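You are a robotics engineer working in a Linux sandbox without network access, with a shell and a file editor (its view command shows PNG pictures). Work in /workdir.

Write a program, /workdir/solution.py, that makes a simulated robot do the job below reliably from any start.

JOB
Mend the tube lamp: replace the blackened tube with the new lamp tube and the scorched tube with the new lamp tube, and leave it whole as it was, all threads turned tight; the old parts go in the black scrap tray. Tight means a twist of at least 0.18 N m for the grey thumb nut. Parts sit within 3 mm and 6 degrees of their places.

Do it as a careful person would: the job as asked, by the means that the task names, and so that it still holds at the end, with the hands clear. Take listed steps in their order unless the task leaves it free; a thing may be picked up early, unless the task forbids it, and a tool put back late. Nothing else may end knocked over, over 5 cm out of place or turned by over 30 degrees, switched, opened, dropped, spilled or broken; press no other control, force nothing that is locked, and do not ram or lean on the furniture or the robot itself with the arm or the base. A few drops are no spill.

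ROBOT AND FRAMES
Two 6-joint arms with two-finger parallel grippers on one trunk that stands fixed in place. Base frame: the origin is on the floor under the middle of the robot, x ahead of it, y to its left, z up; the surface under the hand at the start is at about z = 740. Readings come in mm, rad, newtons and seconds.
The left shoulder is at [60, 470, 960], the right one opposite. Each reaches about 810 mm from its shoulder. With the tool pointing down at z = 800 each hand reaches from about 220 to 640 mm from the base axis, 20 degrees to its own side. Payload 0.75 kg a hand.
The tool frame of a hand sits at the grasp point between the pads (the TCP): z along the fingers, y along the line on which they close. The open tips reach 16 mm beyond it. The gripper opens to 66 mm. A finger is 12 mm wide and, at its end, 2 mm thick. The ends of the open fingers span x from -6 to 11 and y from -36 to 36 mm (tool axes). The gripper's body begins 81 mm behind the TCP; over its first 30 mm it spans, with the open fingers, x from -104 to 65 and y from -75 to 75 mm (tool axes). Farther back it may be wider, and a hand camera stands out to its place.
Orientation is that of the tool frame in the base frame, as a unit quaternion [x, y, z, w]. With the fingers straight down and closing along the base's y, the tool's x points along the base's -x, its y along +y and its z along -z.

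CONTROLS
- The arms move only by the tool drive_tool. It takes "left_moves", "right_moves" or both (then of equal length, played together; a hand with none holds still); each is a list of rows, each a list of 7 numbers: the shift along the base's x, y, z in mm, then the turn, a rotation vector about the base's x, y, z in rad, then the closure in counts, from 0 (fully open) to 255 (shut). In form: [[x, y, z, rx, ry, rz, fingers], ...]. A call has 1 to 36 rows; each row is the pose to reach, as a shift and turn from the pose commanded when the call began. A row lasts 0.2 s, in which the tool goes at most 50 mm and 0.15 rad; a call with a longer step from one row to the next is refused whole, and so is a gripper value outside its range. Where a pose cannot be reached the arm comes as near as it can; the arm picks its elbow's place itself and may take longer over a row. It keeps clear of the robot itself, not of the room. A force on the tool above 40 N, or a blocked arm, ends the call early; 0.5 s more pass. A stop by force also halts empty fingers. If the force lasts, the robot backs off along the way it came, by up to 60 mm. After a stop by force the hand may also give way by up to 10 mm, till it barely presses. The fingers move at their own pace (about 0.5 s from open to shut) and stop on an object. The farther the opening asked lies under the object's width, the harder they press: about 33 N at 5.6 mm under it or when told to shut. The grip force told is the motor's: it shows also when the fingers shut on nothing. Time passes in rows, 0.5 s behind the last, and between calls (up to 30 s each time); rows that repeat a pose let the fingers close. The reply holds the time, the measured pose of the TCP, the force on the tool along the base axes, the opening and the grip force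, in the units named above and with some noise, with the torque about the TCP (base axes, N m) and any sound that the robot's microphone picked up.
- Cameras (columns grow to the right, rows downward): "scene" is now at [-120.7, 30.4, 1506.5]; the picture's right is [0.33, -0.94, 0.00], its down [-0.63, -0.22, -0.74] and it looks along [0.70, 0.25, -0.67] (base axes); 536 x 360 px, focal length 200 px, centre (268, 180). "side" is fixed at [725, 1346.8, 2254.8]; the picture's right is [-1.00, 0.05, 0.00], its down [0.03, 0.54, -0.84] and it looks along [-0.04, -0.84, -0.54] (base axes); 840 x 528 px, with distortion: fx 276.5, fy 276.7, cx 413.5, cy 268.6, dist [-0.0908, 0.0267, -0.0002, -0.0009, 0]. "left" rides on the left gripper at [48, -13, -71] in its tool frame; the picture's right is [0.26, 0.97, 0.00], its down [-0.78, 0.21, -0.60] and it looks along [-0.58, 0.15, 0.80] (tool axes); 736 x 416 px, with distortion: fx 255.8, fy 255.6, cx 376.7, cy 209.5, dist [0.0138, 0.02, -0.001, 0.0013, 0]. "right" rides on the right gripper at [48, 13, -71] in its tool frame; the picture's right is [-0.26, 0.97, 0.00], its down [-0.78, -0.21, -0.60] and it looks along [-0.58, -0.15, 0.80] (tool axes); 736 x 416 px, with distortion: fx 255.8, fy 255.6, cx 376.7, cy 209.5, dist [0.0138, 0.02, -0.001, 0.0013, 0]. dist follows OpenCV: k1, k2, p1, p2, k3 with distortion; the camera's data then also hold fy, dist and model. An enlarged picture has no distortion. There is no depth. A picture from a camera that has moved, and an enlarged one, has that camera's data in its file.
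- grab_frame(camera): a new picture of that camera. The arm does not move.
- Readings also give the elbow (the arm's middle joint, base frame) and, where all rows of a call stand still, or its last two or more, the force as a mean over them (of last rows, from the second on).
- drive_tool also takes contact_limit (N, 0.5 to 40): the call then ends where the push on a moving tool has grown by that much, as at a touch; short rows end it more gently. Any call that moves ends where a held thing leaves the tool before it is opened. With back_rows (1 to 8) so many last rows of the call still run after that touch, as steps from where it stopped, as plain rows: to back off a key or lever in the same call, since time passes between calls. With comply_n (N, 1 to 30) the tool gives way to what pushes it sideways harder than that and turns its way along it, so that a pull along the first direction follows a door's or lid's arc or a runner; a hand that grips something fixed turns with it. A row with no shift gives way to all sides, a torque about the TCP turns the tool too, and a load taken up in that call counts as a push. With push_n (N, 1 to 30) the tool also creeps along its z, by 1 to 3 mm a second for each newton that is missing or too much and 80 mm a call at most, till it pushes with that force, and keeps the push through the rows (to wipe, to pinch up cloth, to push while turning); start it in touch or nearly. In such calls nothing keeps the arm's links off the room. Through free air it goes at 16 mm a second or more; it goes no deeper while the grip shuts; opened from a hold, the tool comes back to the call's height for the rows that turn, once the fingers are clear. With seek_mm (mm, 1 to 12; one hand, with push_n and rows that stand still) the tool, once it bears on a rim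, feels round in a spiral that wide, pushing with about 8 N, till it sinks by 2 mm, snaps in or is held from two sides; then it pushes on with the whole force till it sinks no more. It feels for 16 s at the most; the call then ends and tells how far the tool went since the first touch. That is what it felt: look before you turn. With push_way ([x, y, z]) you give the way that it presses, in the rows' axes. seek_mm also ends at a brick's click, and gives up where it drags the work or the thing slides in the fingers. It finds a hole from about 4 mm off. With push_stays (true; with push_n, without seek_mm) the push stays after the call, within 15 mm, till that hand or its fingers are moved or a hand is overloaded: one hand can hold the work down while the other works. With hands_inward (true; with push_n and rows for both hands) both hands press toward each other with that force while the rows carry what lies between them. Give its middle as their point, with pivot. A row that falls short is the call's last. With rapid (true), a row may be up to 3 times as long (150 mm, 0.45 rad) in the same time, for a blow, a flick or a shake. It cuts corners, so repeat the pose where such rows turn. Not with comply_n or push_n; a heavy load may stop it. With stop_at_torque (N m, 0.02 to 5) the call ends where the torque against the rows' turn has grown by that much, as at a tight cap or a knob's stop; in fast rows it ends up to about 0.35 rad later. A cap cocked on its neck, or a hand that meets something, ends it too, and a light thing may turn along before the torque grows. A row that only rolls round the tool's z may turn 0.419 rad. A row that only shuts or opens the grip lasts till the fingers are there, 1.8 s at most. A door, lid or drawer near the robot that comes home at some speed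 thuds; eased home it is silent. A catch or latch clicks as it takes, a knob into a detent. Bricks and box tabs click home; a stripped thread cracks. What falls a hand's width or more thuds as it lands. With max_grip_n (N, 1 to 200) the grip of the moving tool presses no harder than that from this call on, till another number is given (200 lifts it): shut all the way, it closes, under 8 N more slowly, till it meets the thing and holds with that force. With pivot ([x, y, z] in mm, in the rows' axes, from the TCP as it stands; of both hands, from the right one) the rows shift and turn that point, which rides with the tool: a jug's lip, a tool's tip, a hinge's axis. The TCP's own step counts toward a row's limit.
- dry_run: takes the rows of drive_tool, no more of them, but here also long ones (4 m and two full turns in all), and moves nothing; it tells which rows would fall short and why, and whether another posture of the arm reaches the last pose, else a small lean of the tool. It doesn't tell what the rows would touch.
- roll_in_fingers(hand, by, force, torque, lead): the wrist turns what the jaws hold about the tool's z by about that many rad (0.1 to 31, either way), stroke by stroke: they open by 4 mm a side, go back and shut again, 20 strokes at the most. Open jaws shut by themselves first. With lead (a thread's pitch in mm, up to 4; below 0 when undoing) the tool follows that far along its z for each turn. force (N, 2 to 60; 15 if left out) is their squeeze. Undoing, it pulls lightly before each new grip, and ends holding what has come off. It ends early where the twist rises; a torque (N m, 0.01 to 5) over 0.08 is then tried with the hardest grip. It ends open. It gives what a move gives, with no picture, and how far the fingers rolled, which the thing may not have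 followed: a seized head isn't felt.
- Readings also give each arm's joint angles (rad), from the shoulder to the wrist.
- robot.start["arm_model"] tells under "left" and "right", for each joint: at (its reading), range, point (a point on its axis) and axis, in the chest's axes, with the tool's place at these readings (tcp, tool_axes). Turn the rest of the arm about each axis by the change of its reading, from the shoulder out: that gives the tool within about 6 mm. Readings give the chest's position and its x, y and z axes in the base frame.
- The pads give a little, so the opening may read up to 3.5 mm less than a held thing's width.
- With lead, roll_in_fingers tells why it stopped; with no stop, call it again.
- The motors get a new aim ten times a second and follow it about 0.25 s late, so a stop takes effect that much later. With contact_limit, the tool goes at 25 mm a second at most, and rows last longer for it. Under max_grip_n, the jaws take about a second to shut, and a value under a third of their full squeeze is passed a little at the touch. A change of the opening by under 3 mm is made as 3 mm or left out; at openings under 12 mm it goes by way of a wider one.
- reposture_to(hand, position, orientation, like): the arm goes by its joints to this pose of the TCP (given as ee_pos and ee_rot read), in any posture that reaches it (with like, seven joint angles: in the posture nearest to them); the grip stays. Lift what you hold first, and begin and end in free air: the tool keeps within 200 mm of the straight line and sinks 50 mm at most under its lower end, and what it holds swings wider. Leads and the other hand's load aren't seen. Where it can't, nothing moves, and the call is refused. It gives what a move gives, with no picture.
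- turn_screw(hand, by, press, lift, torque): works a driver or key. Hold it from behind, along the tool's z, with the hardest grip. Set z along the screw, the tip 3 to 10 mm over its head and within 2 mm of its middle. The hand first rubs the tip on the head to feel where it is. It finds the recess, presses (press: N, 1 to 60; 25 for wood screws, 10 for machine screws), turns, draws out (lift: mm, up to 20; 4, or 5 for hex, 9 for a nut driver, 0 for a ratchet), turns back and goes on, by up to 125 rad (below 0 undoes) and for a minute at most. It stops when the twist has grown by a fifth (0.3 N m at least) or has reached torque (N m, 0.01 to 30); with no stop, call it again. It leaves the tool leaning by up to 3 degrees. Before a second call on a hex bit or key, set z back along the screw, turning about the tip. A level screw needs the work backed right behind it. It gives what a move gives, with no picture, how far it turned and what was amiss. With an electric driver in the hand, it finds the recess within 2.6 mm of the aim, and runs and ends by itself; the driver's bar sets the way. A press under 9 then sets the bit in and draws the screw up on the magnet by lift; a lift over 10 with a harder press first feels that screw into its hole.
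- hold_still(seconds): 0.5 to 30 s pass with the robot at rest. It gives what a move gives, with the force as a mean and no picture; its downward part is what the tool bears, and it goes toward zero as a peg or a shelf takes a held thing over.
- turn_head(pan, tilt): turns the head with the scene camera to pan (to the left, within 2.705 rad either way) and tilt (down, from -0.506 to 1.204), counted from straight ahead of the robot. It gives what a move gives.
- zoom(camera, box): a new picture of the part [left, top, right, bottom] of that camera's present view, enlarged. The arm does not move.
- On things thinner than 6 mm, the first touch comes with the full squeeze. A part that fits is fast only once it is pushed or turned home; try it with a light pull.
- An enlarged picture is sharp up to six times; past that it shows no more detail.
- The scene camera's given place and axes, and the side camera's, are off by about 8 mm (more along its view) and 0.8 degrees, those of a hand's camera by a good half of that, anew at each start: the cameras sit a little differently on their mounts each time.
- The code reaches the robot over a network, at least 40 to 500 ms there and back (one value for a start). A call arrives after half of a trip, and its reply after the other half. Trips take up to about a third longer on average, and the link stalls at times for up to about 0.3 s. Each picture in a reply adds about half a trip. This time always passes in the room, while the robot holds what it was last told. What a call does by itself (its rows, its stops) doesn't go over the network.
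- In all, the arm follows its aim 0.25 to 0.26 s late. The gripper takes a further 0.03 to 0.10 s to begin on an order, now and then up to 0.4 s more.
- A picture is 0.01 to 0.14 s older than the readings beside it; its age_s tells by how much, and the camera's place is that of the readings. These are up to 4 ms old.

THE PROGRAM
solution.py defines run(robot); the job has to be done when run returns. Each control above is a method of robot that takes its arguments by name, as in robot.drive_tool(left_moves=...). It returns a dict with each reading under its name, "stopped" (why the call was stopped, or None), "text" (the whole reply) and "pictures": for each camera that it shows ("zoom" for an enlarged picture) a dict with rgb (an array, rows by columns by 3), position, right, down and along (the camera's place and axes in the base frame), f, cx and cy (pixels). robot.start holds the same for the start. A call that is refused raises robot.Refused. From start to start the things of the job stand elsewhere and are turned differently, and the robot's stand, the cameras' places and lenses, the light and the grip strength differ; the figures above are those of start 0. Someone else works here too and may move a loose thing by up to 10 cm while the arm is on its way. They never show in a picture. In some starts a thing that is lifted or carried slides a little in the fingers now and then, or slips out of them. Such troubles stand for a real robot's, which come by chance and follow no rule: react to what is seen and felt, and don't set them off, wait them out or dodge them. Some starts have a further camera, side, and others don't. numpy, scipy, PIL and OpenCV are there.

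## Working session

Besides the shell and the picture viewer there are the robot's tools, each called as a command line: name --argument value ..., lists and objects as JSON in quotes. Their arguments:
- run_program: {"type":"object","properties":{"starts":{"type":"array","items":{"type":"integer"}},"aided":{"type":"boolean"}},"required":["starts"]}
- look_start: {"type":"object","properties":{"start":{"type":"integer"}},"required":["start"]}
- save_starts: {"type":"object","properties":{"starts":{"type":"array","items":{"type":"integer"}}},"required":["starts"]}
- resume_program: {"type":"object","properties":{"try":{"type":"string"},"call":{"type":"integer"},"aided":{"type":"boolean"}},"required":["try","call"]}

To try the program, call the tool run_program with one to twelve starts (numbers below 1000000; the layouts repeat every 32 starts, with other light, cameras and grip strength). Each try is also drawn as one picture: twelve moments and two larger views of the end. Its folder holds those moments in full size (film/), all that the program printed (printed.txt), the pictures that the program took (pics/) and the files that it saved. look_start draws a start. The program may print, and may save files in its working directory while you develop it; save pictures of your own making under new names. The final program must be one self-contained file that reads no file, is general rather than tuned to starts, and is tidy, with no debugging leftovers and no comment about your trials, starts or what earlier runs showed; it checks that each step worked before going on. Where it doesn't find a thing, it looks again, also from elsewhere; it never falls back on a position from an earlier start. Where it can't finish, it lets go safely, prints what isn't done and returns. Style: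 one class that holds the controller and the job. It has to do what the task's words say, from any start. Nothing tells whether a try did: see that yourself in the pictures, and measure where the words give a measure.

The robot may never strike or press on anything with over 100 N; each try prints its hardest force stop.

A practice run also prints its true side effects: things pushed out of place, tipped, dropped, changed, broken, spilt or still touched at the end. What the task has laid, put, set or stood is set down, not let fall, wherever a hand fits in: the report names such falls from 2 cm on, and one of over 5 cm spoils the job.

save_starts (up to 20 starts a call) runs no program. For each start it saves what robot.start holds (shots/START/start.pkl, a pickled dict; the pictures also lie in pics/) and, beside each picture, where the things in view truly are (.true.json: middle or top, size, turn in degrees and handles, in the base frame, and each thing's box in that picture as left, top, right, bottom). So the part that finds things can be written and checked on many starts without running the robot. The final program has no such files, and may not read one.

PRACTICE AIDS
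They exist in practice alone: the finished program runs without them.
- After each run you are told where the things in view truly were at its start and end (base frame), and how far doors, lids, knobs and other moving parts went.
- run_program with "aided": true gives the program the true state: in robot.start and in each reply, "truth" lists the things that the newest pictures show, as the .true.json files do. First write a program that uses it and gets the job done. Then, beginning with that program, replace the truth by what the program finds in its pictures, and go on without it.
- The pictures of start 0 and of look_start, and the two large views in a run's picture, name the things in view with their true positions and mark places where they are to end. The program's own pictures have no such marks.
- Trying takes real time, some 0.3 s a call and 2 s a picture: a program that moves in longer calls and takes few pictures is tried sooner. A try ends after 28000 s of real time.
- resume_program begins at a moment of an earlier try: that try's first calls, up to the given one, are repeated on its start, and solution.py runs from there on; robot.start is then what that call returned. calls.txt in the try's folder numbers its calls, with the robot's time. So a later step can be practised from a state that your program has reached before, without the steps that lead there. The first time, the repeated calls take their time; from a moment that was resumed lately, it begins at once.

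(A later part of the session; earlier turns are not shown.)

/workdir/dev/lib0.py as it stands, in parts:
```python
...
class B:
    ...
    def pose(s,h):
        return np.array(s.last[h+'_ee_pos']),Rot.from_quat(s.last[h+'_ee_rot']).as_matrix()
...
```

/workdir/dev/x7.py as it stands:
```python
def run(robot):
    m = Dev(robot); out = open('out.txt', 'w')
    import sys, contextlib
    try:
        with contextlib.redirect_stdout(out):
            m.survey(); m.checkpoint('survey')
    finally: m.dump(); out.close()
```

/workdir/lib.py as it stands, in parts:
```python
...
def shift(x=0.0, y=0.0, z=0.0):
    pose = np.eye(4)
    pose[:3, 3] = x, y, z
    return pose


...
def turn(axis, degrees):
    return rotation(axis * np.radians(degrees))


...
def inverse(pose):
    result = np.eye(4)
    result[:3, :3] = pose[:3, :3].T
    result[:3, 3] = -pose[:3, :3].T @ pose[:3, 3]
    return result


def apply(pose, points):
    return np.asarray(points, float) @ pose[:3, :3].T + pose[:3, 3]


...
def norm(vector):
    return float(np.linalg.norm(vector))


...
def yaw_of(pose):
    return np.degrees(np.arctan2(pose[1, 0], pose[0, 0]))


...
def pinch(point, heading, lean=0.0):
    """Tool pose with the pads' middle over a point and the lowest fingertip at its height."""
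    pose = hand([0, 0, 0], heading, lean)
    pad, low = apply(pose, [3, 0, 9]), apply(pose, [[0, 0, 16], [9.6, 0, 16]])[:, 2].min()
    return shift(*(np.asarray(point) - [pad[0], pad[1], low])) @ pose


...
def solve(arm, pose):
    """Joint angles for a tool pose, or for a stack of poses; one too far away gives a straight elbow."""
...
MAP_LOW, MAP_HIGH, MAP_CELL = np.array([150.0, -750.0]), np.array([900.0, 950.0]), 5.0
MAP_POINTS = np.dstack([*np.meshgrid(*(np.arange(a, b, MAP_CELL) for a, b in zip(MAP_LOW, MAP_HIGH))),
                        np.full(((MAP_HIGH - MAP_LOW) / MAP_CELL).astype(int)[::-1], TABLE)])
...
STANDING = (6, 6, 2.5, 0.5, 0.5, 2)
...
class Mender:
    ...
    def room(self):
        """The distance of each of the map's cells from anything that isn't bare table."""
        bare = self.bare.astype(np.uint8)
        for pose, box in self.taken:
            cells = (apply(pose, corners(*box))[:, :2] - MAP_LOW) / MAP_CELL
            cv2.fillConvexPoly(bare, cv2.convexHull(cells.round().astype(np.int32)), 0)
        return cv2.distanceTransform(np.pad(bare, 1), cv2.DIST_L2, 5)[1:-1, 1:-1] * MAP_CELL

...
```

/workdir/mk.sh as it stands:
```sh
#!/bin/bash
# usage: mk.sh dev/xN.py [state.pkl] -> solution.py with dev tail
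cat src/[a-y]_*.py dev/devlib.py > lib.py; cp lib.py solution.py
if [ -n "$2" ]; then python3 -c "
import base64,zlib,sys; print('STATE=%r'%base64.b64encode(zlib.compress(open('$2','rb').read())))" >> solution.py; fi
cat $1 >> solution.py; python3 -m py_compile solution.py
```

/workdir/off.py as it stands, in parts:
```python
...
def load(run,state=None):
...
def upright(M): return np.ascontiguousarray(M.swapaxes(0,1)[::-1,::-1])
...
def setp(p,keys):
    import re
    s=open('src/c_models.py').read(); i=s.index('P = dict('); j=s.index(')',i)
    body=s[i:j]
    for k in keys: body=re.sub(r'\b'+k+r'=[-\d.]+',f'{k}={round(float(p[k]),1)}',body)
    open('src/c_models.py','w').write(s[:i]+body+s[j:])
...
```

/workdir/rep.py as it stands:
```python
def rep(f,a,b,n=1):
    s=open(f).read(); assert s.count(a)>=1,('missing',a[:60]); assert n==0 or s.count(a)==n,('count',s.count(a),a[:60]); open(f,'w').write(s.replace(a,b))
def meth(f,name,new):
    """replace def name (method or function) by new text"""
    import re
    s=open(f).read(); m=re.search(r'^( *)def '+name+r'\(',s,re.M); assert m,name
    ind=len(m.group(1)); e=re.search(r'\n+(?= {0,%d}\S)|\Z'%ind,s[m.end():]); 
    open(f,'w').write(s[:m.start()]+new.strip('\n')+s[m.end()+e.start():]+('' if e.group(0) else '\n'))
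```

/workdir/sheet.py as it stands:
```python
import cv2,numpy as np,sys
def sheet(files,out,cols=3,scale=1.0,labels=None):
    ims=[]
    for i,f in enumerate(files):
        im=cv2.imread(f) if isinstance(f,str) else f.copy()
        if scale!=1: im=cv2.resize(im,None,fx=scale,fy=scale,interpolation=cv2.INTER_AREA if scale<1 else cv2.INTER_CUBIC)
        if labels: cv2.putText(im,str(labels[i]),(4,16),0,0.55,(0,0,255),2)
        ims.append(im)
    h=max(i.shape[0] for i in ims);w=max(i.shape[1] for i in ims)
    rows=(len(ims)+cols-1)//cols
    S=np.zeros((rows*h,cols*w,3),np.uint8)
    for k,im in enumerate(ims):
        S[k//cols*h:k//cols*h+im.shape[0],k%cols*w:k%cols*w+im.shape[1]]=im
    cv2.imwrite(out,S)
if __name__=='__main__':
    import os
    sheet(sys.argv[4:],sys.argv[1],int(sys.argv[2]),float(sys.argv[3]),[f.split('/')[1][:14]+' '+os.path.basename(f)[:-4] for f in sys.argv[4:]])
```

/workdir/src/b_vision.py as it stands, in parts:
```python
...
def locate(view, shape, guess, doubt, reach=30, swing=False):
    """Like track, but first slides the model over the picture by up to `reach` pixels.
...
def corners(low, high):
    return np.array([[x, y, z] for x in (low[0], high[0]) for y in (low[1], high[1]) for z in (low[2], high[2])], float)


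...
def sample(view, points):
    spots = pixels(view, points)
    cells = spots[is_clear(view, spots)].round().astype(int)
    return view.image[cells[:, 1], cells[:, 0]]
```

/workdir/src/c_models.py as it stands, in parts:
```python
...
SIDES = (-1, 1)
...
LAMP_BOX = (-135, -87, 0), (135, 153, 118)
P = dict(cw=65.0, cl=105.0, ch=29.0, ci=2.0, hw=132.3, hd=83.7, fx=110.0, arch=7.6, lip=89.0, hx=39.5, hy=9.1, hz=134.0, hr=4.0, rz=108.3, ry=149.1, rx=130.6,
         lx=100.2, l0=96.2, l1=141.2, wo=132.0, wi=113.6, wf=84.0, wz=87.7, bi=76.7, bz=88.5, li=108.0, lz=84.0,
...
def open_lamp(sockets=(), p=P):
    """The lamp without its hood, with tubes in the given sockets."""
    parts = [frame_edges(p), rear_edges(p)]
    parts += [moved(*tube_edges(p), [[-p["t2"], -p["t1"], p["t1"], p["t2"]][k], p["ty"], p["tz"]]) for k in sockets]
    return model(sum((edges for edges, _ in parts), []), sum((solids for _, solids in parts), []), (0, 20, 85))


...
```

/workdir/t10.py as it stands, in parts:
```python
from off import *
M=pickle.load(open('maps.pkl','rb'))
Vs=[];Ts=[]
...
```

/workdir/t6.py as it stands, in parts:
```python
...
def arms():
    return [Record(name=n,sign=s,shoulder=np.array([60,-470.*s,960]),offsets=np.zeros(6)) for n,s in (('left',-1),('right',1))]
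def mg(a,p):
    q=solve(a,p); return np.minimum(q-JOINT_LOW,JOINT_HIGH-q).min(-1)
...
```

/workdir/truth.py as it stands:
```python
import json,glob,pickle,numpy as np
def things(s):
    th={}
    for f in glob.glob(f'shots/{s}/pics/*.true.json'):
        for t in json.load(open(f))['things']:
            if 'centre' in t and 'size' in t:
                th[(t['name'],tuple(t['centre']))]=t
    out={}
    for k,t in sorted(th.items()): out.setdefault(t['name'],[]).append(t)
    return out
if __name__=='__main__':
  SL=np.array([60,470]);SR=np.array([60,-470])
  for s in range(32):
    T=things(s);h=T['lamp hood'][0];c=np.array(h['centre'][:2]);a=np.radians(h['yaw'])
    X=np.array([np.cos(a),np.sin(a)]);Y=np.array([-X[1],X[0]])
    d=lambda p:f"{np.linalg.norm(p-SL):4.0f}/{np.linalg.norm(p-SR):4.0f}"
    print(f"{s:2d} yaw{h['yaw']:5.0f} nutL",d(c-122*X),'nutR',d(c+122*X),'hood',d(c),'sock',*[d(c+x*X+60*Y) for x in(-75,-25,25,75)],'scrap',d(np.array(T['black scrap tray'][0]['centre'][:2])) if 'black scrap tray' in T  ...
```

```bash
cd /workdir && python3 - <<'EOF'
from rep import *
rep('src/c_models.py','cw=65.0, cl=105.0, ch=29.0, ci=2.0','cw=64.0, cl=104.0, ch=29.0, ci=0.5')
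EOF
./mk.sh dev/x7.py
cat > t11.py <<'EOF'
from off import *
from t6 import arms,mg
import sys,time
M=pickle.load(open('maps.pkl','rb')); A=arms()
HOOD=(-133,-85,88.5),(133,85,134); TRAY=(-66,-105,0),(66,105,30)
def footprint(pose,box,grow=0):
    m=np.zeros(MAP_POINTS.shape[:2],np.uint8); b=np.array(box)+[[-grow],[grow]]
    cv2.fillConvexPoly(m,cv2.convexHull(((apply(pose,corners(*b))[:,:2]-MAP_LOW)/MAP_CELL).round().astype(np.int32)),1); return m>0
def field(free):
    f=np.pad(free,1).astype(np.uint8); d=lambda m:cv2.distanceTransform(m,cv2.DIST_L2,5)[1:-1,1:-1]
    return (d(f)-d(1-f))*MAP_CELL
def least(fl,poses,box,step=30):
    xs,ys=(np.linspace(a,b,int((b-a)/step)+2) for a,b in zip(box[0][:2],box[1][:2]))
    g=np.stack(np.meshgrid(xs,ys),-1).reshape(-1,2)
    c=((g@poses[:,:2,:2].swapaxes(1,2)+poses[:,None,:2,3]-MAP_LOW)/MAP_CELL).round().astype(int)
    return fl[np.clip(c[...,1],0,fl.shape[0]-1),np.clip(c[...,0],0,fl.shape[1]-1)].min(1)
def grid(points,yaws):
    st=np.repeat(np.array([turn(Z,y) for y in yaws]),len(points),0); st[:,:3,3]=np.tile(points,(len(yaws),1)); return st
def best(arm,poses,grips,lifts=(0,)):
    return np.array([np.min([mg(arm,shift(z=z)@poses@g) for z in lifts],0) for g in grips])
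ims=[]
for s in range(32):
    t0=time.time(); m=M[s]; wood=m['wood']; lamp=m['lamp']
    ys=np.flatnonzero(wood[:,30:80].mean(1)>0.7); x0=np.flatnonzero(wood[ys[0]:ys[-1]].mean(0)>0.5)[0]
    top=np.zeros_like(wood); top[ys[0]:ys[-1]+1,x0:]=True
    trays=footprint(m['stock'],TRAY)|footprint(m['scrap'],TRAY)
    clutter=cv2.morphologyEx((top&~wood&~footprint(m['stock'],TRAY,25)&~footprint(m['scrap'],TRAY,25)&(MAP_POINTS[...,0]>500)).astype(np.uint8),cv2.MORPH_OPEN,np.ones((9,9)))>0
    F,E,Tr=field(~clutter),field(top),field(~trays)
    pts=MAP_POINTS[::2,::2].reshape(-1,3); y0=yaw_of(lamp)
    d=np.array([[x,y,0] for x in range(-150,151,10) for y in range(-200,201,10)])
    W=grid(lamp[:3,3]+d,y0+np.arange(-30,31,10)); cost=np.linalg.norm(W[:,:2,3]-lamp[:2,3],axis=1)+np.repeat(abs(np.arange(-30,31,10)),len(d))*float(sys.argv[1])
    ok=(least(F,W,LAMP_BOX)>=min(20,least(F,lamp[None],LAMP_BOX)[0]))&(least(E,W,LAMP_BOX)>=min(10,least(E,lamp[None],LAMP_BOX)[0]))&(least(Tr,W,LAMP_BOX)>45)
    W,cost=W[ok],cost[ok]
    ok=np.ones(len(W),bool)
    ok&=best(A[0],W,[shift(y=y,z=z)@pinch([x,73,59],90,25) for x in(-75,75) for y,z in((8,0),(-18,60))]).min(0)>0.1
    hold=np.zeros(len(W),bool)
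    P0=W@np.array([123,40,88,1]); az=np.degrees(np.arctan2(P0[:,1]+470,P0[:,0]-60))
    for lean in (0,15,30,40):
        H=np.array([turn(Z,a) for a in az])@pinch([0,0,0],0,lean); H[:,:3,3]+=P0[:,:3]; hold|=mg(A[1],H)>0.05
    ok&=hold
    for x in (-122,122):
        P0=W@np.array([x,0,111,1]); r=np.zeros(len(W),bool)
        for a in A:
            az=np.degrees(np.arctan2(P0[:,1]-a.shoulder[1],P0[:,0]-60)); H=np.array([turn(Z,q) for q in az])@pinch([0,0,0],0,0); H[:,:3,3]+=P0[:,:3]
            r|=np.minimum(mg(a,H),mg(a,shift(z=40)@H))>0.1
        ok&=r
    W,cost=W[ok],cost[ok]
    c=pts[(F[::2,::2].ravel()>90)&(Tr[::2,::2].ravel()>90)&(E[::2,::2].ravel()>50)&(pts[:,0]<700)]
    H=grid(c-[0,0,88.5],np.arange(-180,180,10)); room=np.minimum(np.minimum(least(F,H,HOOD)-10,least(Tr,H,HOOD)),least(E,H,HOOD)+45); H,room=H[room>=15],room[room>=15]
    grips=[pinch([0,0,119],h,l) for h in(0,180) for l in(0,10,-10,20,-20,30)]
    HR=[best(a,H,grips,(0,140))>0.08 for a in A]; WR=[best(a,W,grips,(-35,60))>0.08 for a in A]
    res=None
    for k in np.argsort(cost)[:400]:
        can=[(HR[j]&WR[j][:,k:k+1]).any(0) for j in(0,1)]; sel=np.flatnonzero(can[0]|can[1])
        if not len(sel): continue
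        r=np.minimum(room[sel],least(field(~footprint(W[k],LAMP_BOX)),H[sel],HOOD))
        if r.max()>=15: res=k,sel[r.argmax()],r.max(),can[0][sel[r.argmax()]]; break
    im=np.zeros(wood.shape+(3,),np.uint8); im[top]=(150,200,220); im[clutter|trays]=(0,0,160); im[footprint(lamp,LAMP_BOX)]=(220,200,255)
    if res:
        k,h,r,l=res; im[footprint(W[k],LAMP_BOX)]=(200,100,255); im[footprint(H[h],HOOD)]=(0,160,0) if l else (160,0,0)
        print(s,'move',(W[k][:2,3]-lamp[:2,3]).round(),round(yaw_of(W[k])-y0),'room',round(r),'L' if l else 'R',end=' | ')
    else: print(s,'NONE',len(W),end=' | ')
    im=upright(im).copy(); cv2.putText(im,str(s),(5,20),0,.6,(255,255,255),2); ims.append(im)
cv2.imwrite('v/a.png',np.vstack([np.hstack(ims[i:i+4]) for i in range(0,32,4)]))
EOF
time ./py t11.py 3
```

```text
0 move [0. 0.] 0 room 65 L | 1 move [0. 0.] 0 room 25 R | 2 move [0. 0.] 0 room 21 L | 3 move [-40. 100.] 0 room 40 R | 4 move [ 0. 30.] 0 room 53 L | 5 move [-10. -20.] -10 room 15 R | 6 move [0. 0.] 0 room 55 L | 7 move [-70. 120.] 0 room 39 L | 8 move [-20.  40.] 0 room 70 L | 9 move [-30. -30.] 0 room 47 L | 10 move [0. 0.] 0 room 40 R | 11 move [0. 0.] 0 room 21 L | 12 move [0. 0.] 0 room 33 L | 13 move [-10.  30.] 0 room 35 R | 14 move [-20.  20.] 0 room 22 L | 15 move [0. 0.] 0 room 20 L | 16 move [-10.  20.] 0 room 48 L | 17 move [-30.  30.] 0 room 33 L | 18 move [0. 0.] 0 room 40 L | 19 move [ 0. 10.] 0 room 46 L | 20 move [  30. -170.] 0 room 15 L | 21 move [0. 0.] 0 room 69 R | 22 move [40. 10.] -20 room 20 L | 23 move [40.  0.] 0 room 15 L | 24 move [0. 0.] 0 room 22 R | 25 move [0. 0.] 0 room 20 L | 26 move [-40.  10.] -10 room 45 R | 27 move [-20.  60.] -20 room 15 L | 28 move [-60. -10.] -30 room 25 R | 29 move [-30.  20.] -20 room 15 L | 30 move [-40. 170.]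 -30 room 21 L | 31 move [-20.  20.] 0 room 65 R | 
real	1m4.036s
user	1m0.822s
sys	0m3.361s
```

View /workdir/v/a.png

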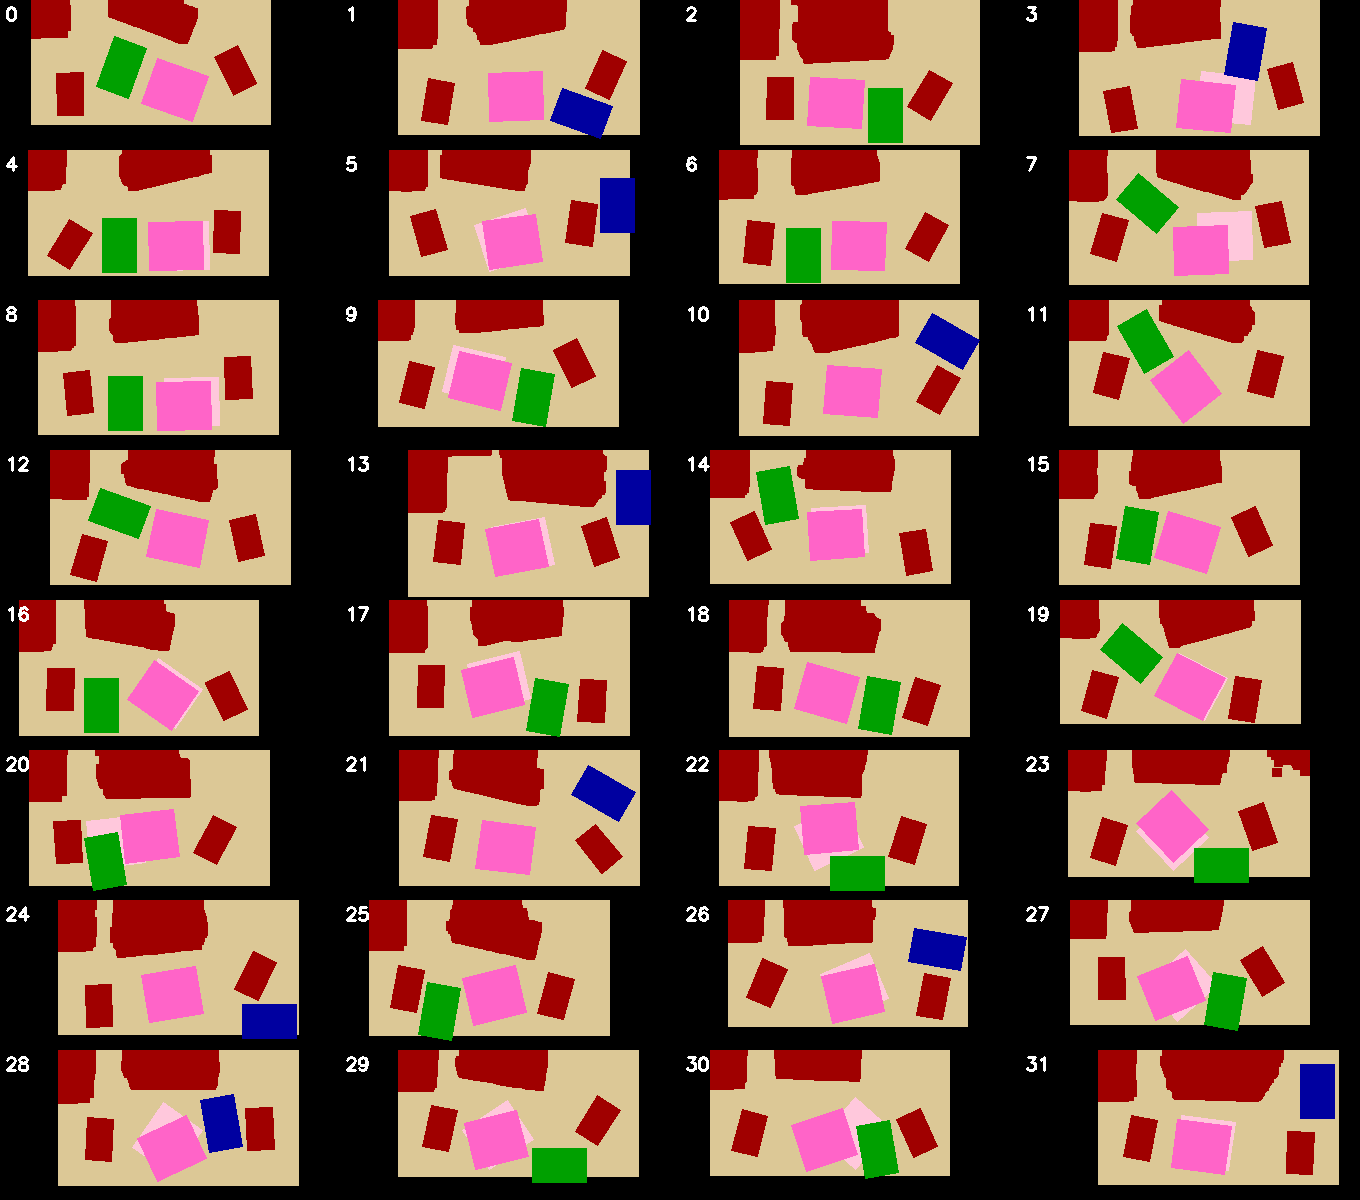

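```bash
cd /workdir && grep -h -E 'pulled|nut |turned' runs/016_start3/printed.txt | cut -c1-170 | sed -n '1,40p' | grep -E 'pulled|turned [4-7]|^nut'; cat > t12.py <<'EOF'
from off import *
from t6 import arms,mg
from scipy.optimize import minimize
A=arms(); GL=pinch([0,-12,-7],90,25)
rng=np.random.default_rng(0)
for h in (90,270):
  for lean in (20,):
    GR=turn(Y,180)@pinch([0,-65,-5],h,lean)
    N=200000; T=np.tile(np.eye(4),(N,1,1)); T[:,:3,:3]=Rotation.random(N,random_state=1).as_matrix(); T[:,:3,3]=rng.uniform([280,-150,1000],[520,150,1200],(N,3))
    m=np.minimum(np.minimum(mg(A[0],T@GL),mg(A[1],T@GR)),mg(A[1],T@GR@shift(z=-70)))
    for k in np.argsort(-m)[:4]:
        print(h,lean,round(m[k],2),T[k][:3,3].round(),'plug',T[k][:3,1],'top',T[k][:3,2],solve(A[0],T[k]@GL),solve(A[1],T[k]@GR))
EOF
./py t12.py
```

```text
nut -1 left 0 -217.44700022649138 115.55299977350862
[71] turned 4.62 t=135 p=[-3.01  2.07 23.13] z=[-0.   -0.01 -1.  ] F=[6.0, -6.8, -1.8] T=[-0.04, 0.25, -0.01] w=24.3 f=22.6
[72] pulled, short 4.5 t=137 p=[-4.39  1.98 25.15] z=[-0. -0. -1.] F=[-2.8, 2.1, -11.8] T=[-0.2, -0.25, 0.0] w=24.3 f=22.3
[78] turned 5.55 t=152 p=[-2.84  2.77 23.11] z=[-0.  0. -1.] F=[7.5, -10.8, -1.8] T=[0.2, 0.33, 0.0] w=24.4 f=22.0
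[79] pulled, short 3.4 t=153 p=[-3.6   2.1  27.15] z=[-0.  0. -1.] F=[-2.3, 1.8, -12.6] T=[-0.09, -0.25, 0.0] w=24.4 f=22.0
[84] turned 6.47 t=167 p=[-2.03  2.16 25.1 ] z=[-0.   -0.01 -1.  ] F=[6.0, -8.3, 0.6] T=[0.0, 0.03, 0.02] w=24.3 f=22.6
[85] pulled, short -0.8 t=169 p=[-1.94  2.05 32.31] z=[ 0.01 -0.01 -1.  ] F=[1.1, -3.0, -4.5] T=[-0.21, -0.1, 0.03] w=24.3 f=22.4
nut parked [610. 470. 740.]
nut 1 right 0 -125.91235917120525 207.08764082879475
[116] turned 4.62 t=260 p=[-2.74 -1.94 24.21] z=[ 0. -0. -1.] F=[1.7, 2.7, 0.7] T=[-0.3, 0.11, -0.06] w=24.5 f=22.1
[117] pulled, short 2.6 t=261 p=[-3.03 -1.59 27.02] z=[-0.   -0.01 -1.  ] F=[0.1, 1.3, -11.0] T=[-0.05, -0.19, 0.0] w=24.4 f=22.3
[120] turned 5.55 t=272 p=[-2.06 -1.42 25.13] z=[ 0. -0. -1.] F=[3.8, 4.2, -0.7] T=[-0.24, 0.13, 0.0] w=24.3 f=22.3
[121] pulled, short 3.1 t=273 p=[-2.55 -1.6  27.46] z=[-0. -0. -1.] F=[0.7, 1.2, -12.8] T=[0.06, -0.3, 0.02] w=24.3 f=22.1
[125] turned 6.47 t=286 p=[-2.94 -2.03 25.17] z=[-0. -0. -1.] F=[2.1, 3.4, 0.1] T=[-0.13, 0.02, 0.01] w=24.5 f=22.6
[126] pulled, short -0.1 t=287 p=[-1.95 -1.59 31.57] z=[ 0. -0. -1.] F=[1.6, 0.8, -4.3] T=[0.14, -0.08, 0.02] w=24.5 f=22.5
nut parked [ 580. -490.  740.]
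90 20 0.72 [ 350.   22. 1122.] plug [-0.2  -0.02 -0.98] top [ 0.01  1.   -0.02] [0.68 0.15 1.54 1.17 0.99 1.92] [0.75 0.25 1.25 1.07 0.97 2.15]
90 20 0.7 [ 444.   20. 1067.] plug [-0.14  0.02 -0.99] top [0.06 1.   0.01] [0.57 0.46 1.23 1.14 1.12 1.81] [0.63 0.45 1.14 1.17 0.96 1.94]
90 20 0.69 [ 344.  -29. 1160.] plug [-0.26 -0.07 -0.96] top [-0.01  1.   -0.07] [0.77 0.24 1.31 1.12 0.96 2.14] [0.66 0.18 1.2  1.03 1.16 2.28]
90 20 0.68 [ 360.  -53. 1103.] plug [-0.28 -0.04 -0.96] top [ 0.1   0.99 -0.07] [0.76 0.43 1.23 1.22 1.05 1.97] [0.61 0.09 1.5  1.1  1.   2.12]
270 20 0.36 [ 506.  -10. 1184.] plug [ 0.57 -0.31 -0.76] top [ 0.15  0.95 -0.28] [0.57 0.51 1.02 1.45 0.91 1.05] [ 0.57  0.51  0.91  1.49  1.05 -2.03]
270 20 0.35 [ 446.  -22. 1185.] plug [-0.58 -0.32 -0.75] top [-0.07  0.94 -0.34] [0.58 0.57 0.97 1.55 1.17 2.21] [ 0.58  0.43  1.    1.37  0.89 -0.73]
270 20 0.35 [ 479.  -49. 1200.] plug [ 0.49 -0.41 -0.77] top [ 0.17  0.91 -0.38] [0.64 0.54 0.98 1.55 0.88 1.08] [ 0.55  0.34  1.06  1.36  1.05 -1.86]
270 20 0.34 [ 480. -132. 1120.] plug [ 0.26 -0.4  -0.88] top [ 0.04  0.92 -0.4 ] [0.77 0.81 0.74 1.54 0.73 1.35] [ 0.35  0.29  1.4   1.53  1.26 -1.92]
```

```bash
cd /workdir && mkdir -p old && cp -r src old/src_ctx3
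grep -h -i -E 'sound|heard|click' runs/02[0-3]_start3/printed.txt runs/02[0-3]_start3/calls.txt | head -5 | cut -c1-300
cat > t10.py <<'EOF'
from off import *
V,S=load('019_start3','end')
for v in V[-8:]:
    f=locate(v,open_lamp(range(4)),S['lamp'],STANDING,20)
    print(v.n,v.tag,v.box,round(f.share,2),apply(inverse(S['lamp']),v.pose[:3,3]).round(),end=' ')
    for x in (-75,-25,25,75):
        a=sample(v,apply(f.pose,[[x+s*7.2,y,70] for s in SIDES for y in range(32,57,3)])); b=sample(v,apply(f.pose,[[x+s*7.2,y,70] for s in SIDES for y in range(-30,15,4)]))
        print(np.median(a,0).astype(int) if len(a) else None,int(np.median(b)) if len(b) else None,end=' ')
    print()
EOF
./py t10.py; python3 -c "
import pickle; d=pickle.load(open('shots/3/start.pkl','rb')); print(d.keys()); print(d['text'][:900])"
```

```text
254 open None 0.86 [-42. 112. 257.] [63 68 71] 176 [215 230 244] 220 [101  81  72] 194 [214 229 242] 231 
255 open [27, 0, 692, 376] 0.87 [-42. 112. 257.] [62 66 67] 180 [215 231 244] 221 [99 79 71] 191 [215 229 242] 231 
257 open None 0.81 [ 32.  77. 256.] [59 60 61] 193 [222 237 250] 241 [98 68 48] 210 [220 235 249] 232 
258 open [45, 0, 736, 391] 0.82 [ 32.  77. 256.] [62 63 65] 206 [236 252 254] 253 [105  72  53] 219 [235 250 254] 245 
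261 refl None 0.91 [-332.  174.  234.] [95 96 97] 180 None 232 None 205 None None 
263 refl None 0.85 [-450.   61.  254.] [155 155 156] 182 [229 232 237] 237 [93 68 54] 203 [224 227 231] 232 
265 refl None 0.0 [-305.   47.  211.] None None None None None None None None 
267 refl None 0.98 [-323.  210.  214.] [96 97 99] 180 None 229 None None None None 
dict_keys(['stopped', 'text', 'time_s', 'left_ee_pos', 'left_ee_rot', 'left_wrist_force', 'left_torque', 'left_gripper_width', 'left_finger_force', 'left_joint angles', 'left_elbow', 'right_ee_pos', 'right_ee_rot', 'right_wrist_force', 'right_torque', 'right_gripper_width', 'right_finger_force', 'right_joint angles', 'right_elbow', 'chest position', 'chest axes', 'pictures', 'arm_model'])
time_s: 0.0
left_ee_pos: [288.1, 6.9, 1057.6]
left_ee_rot: [0.003, 1.0, 0.007, -0.004]
left_wrist_force: [0.1, -0.6, 0.8]
left_torque: [0.05, 0.02, -0.02]
left_gripper_width: 66.0
left_finger_force: 0.0
left_joint angles: [1.112, 0.705, 0.0, 0.499, 0.002, 1.955, 1.107]
left_elbow: [166.0, 255.0, 1150.0]
right_ee_pos: [389.9, -364.6, 1091.0]
right_ee_rot: [0.0, 1.0, -0.003, -0.007]
right_wrist_force: [-0.5, 0.2, 0.3]
right_torque: [0.01, -0.05, 0.01]
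right_gripper_width: 66.0
right_finger_force: 0.1
right_joint angles: [0.311, -0.03, 0.0, 1.503, 0.0, 1.682, 0.309]
right_elbow: [108.1, -454.0, 1262.2]
chest position: [0.1, 0.0, 960.0]
chest axes: [[1.0, 0.0, 0.0], [0.0, 1.0, 0.0], [0.0, 0.0, 1.0]]
```

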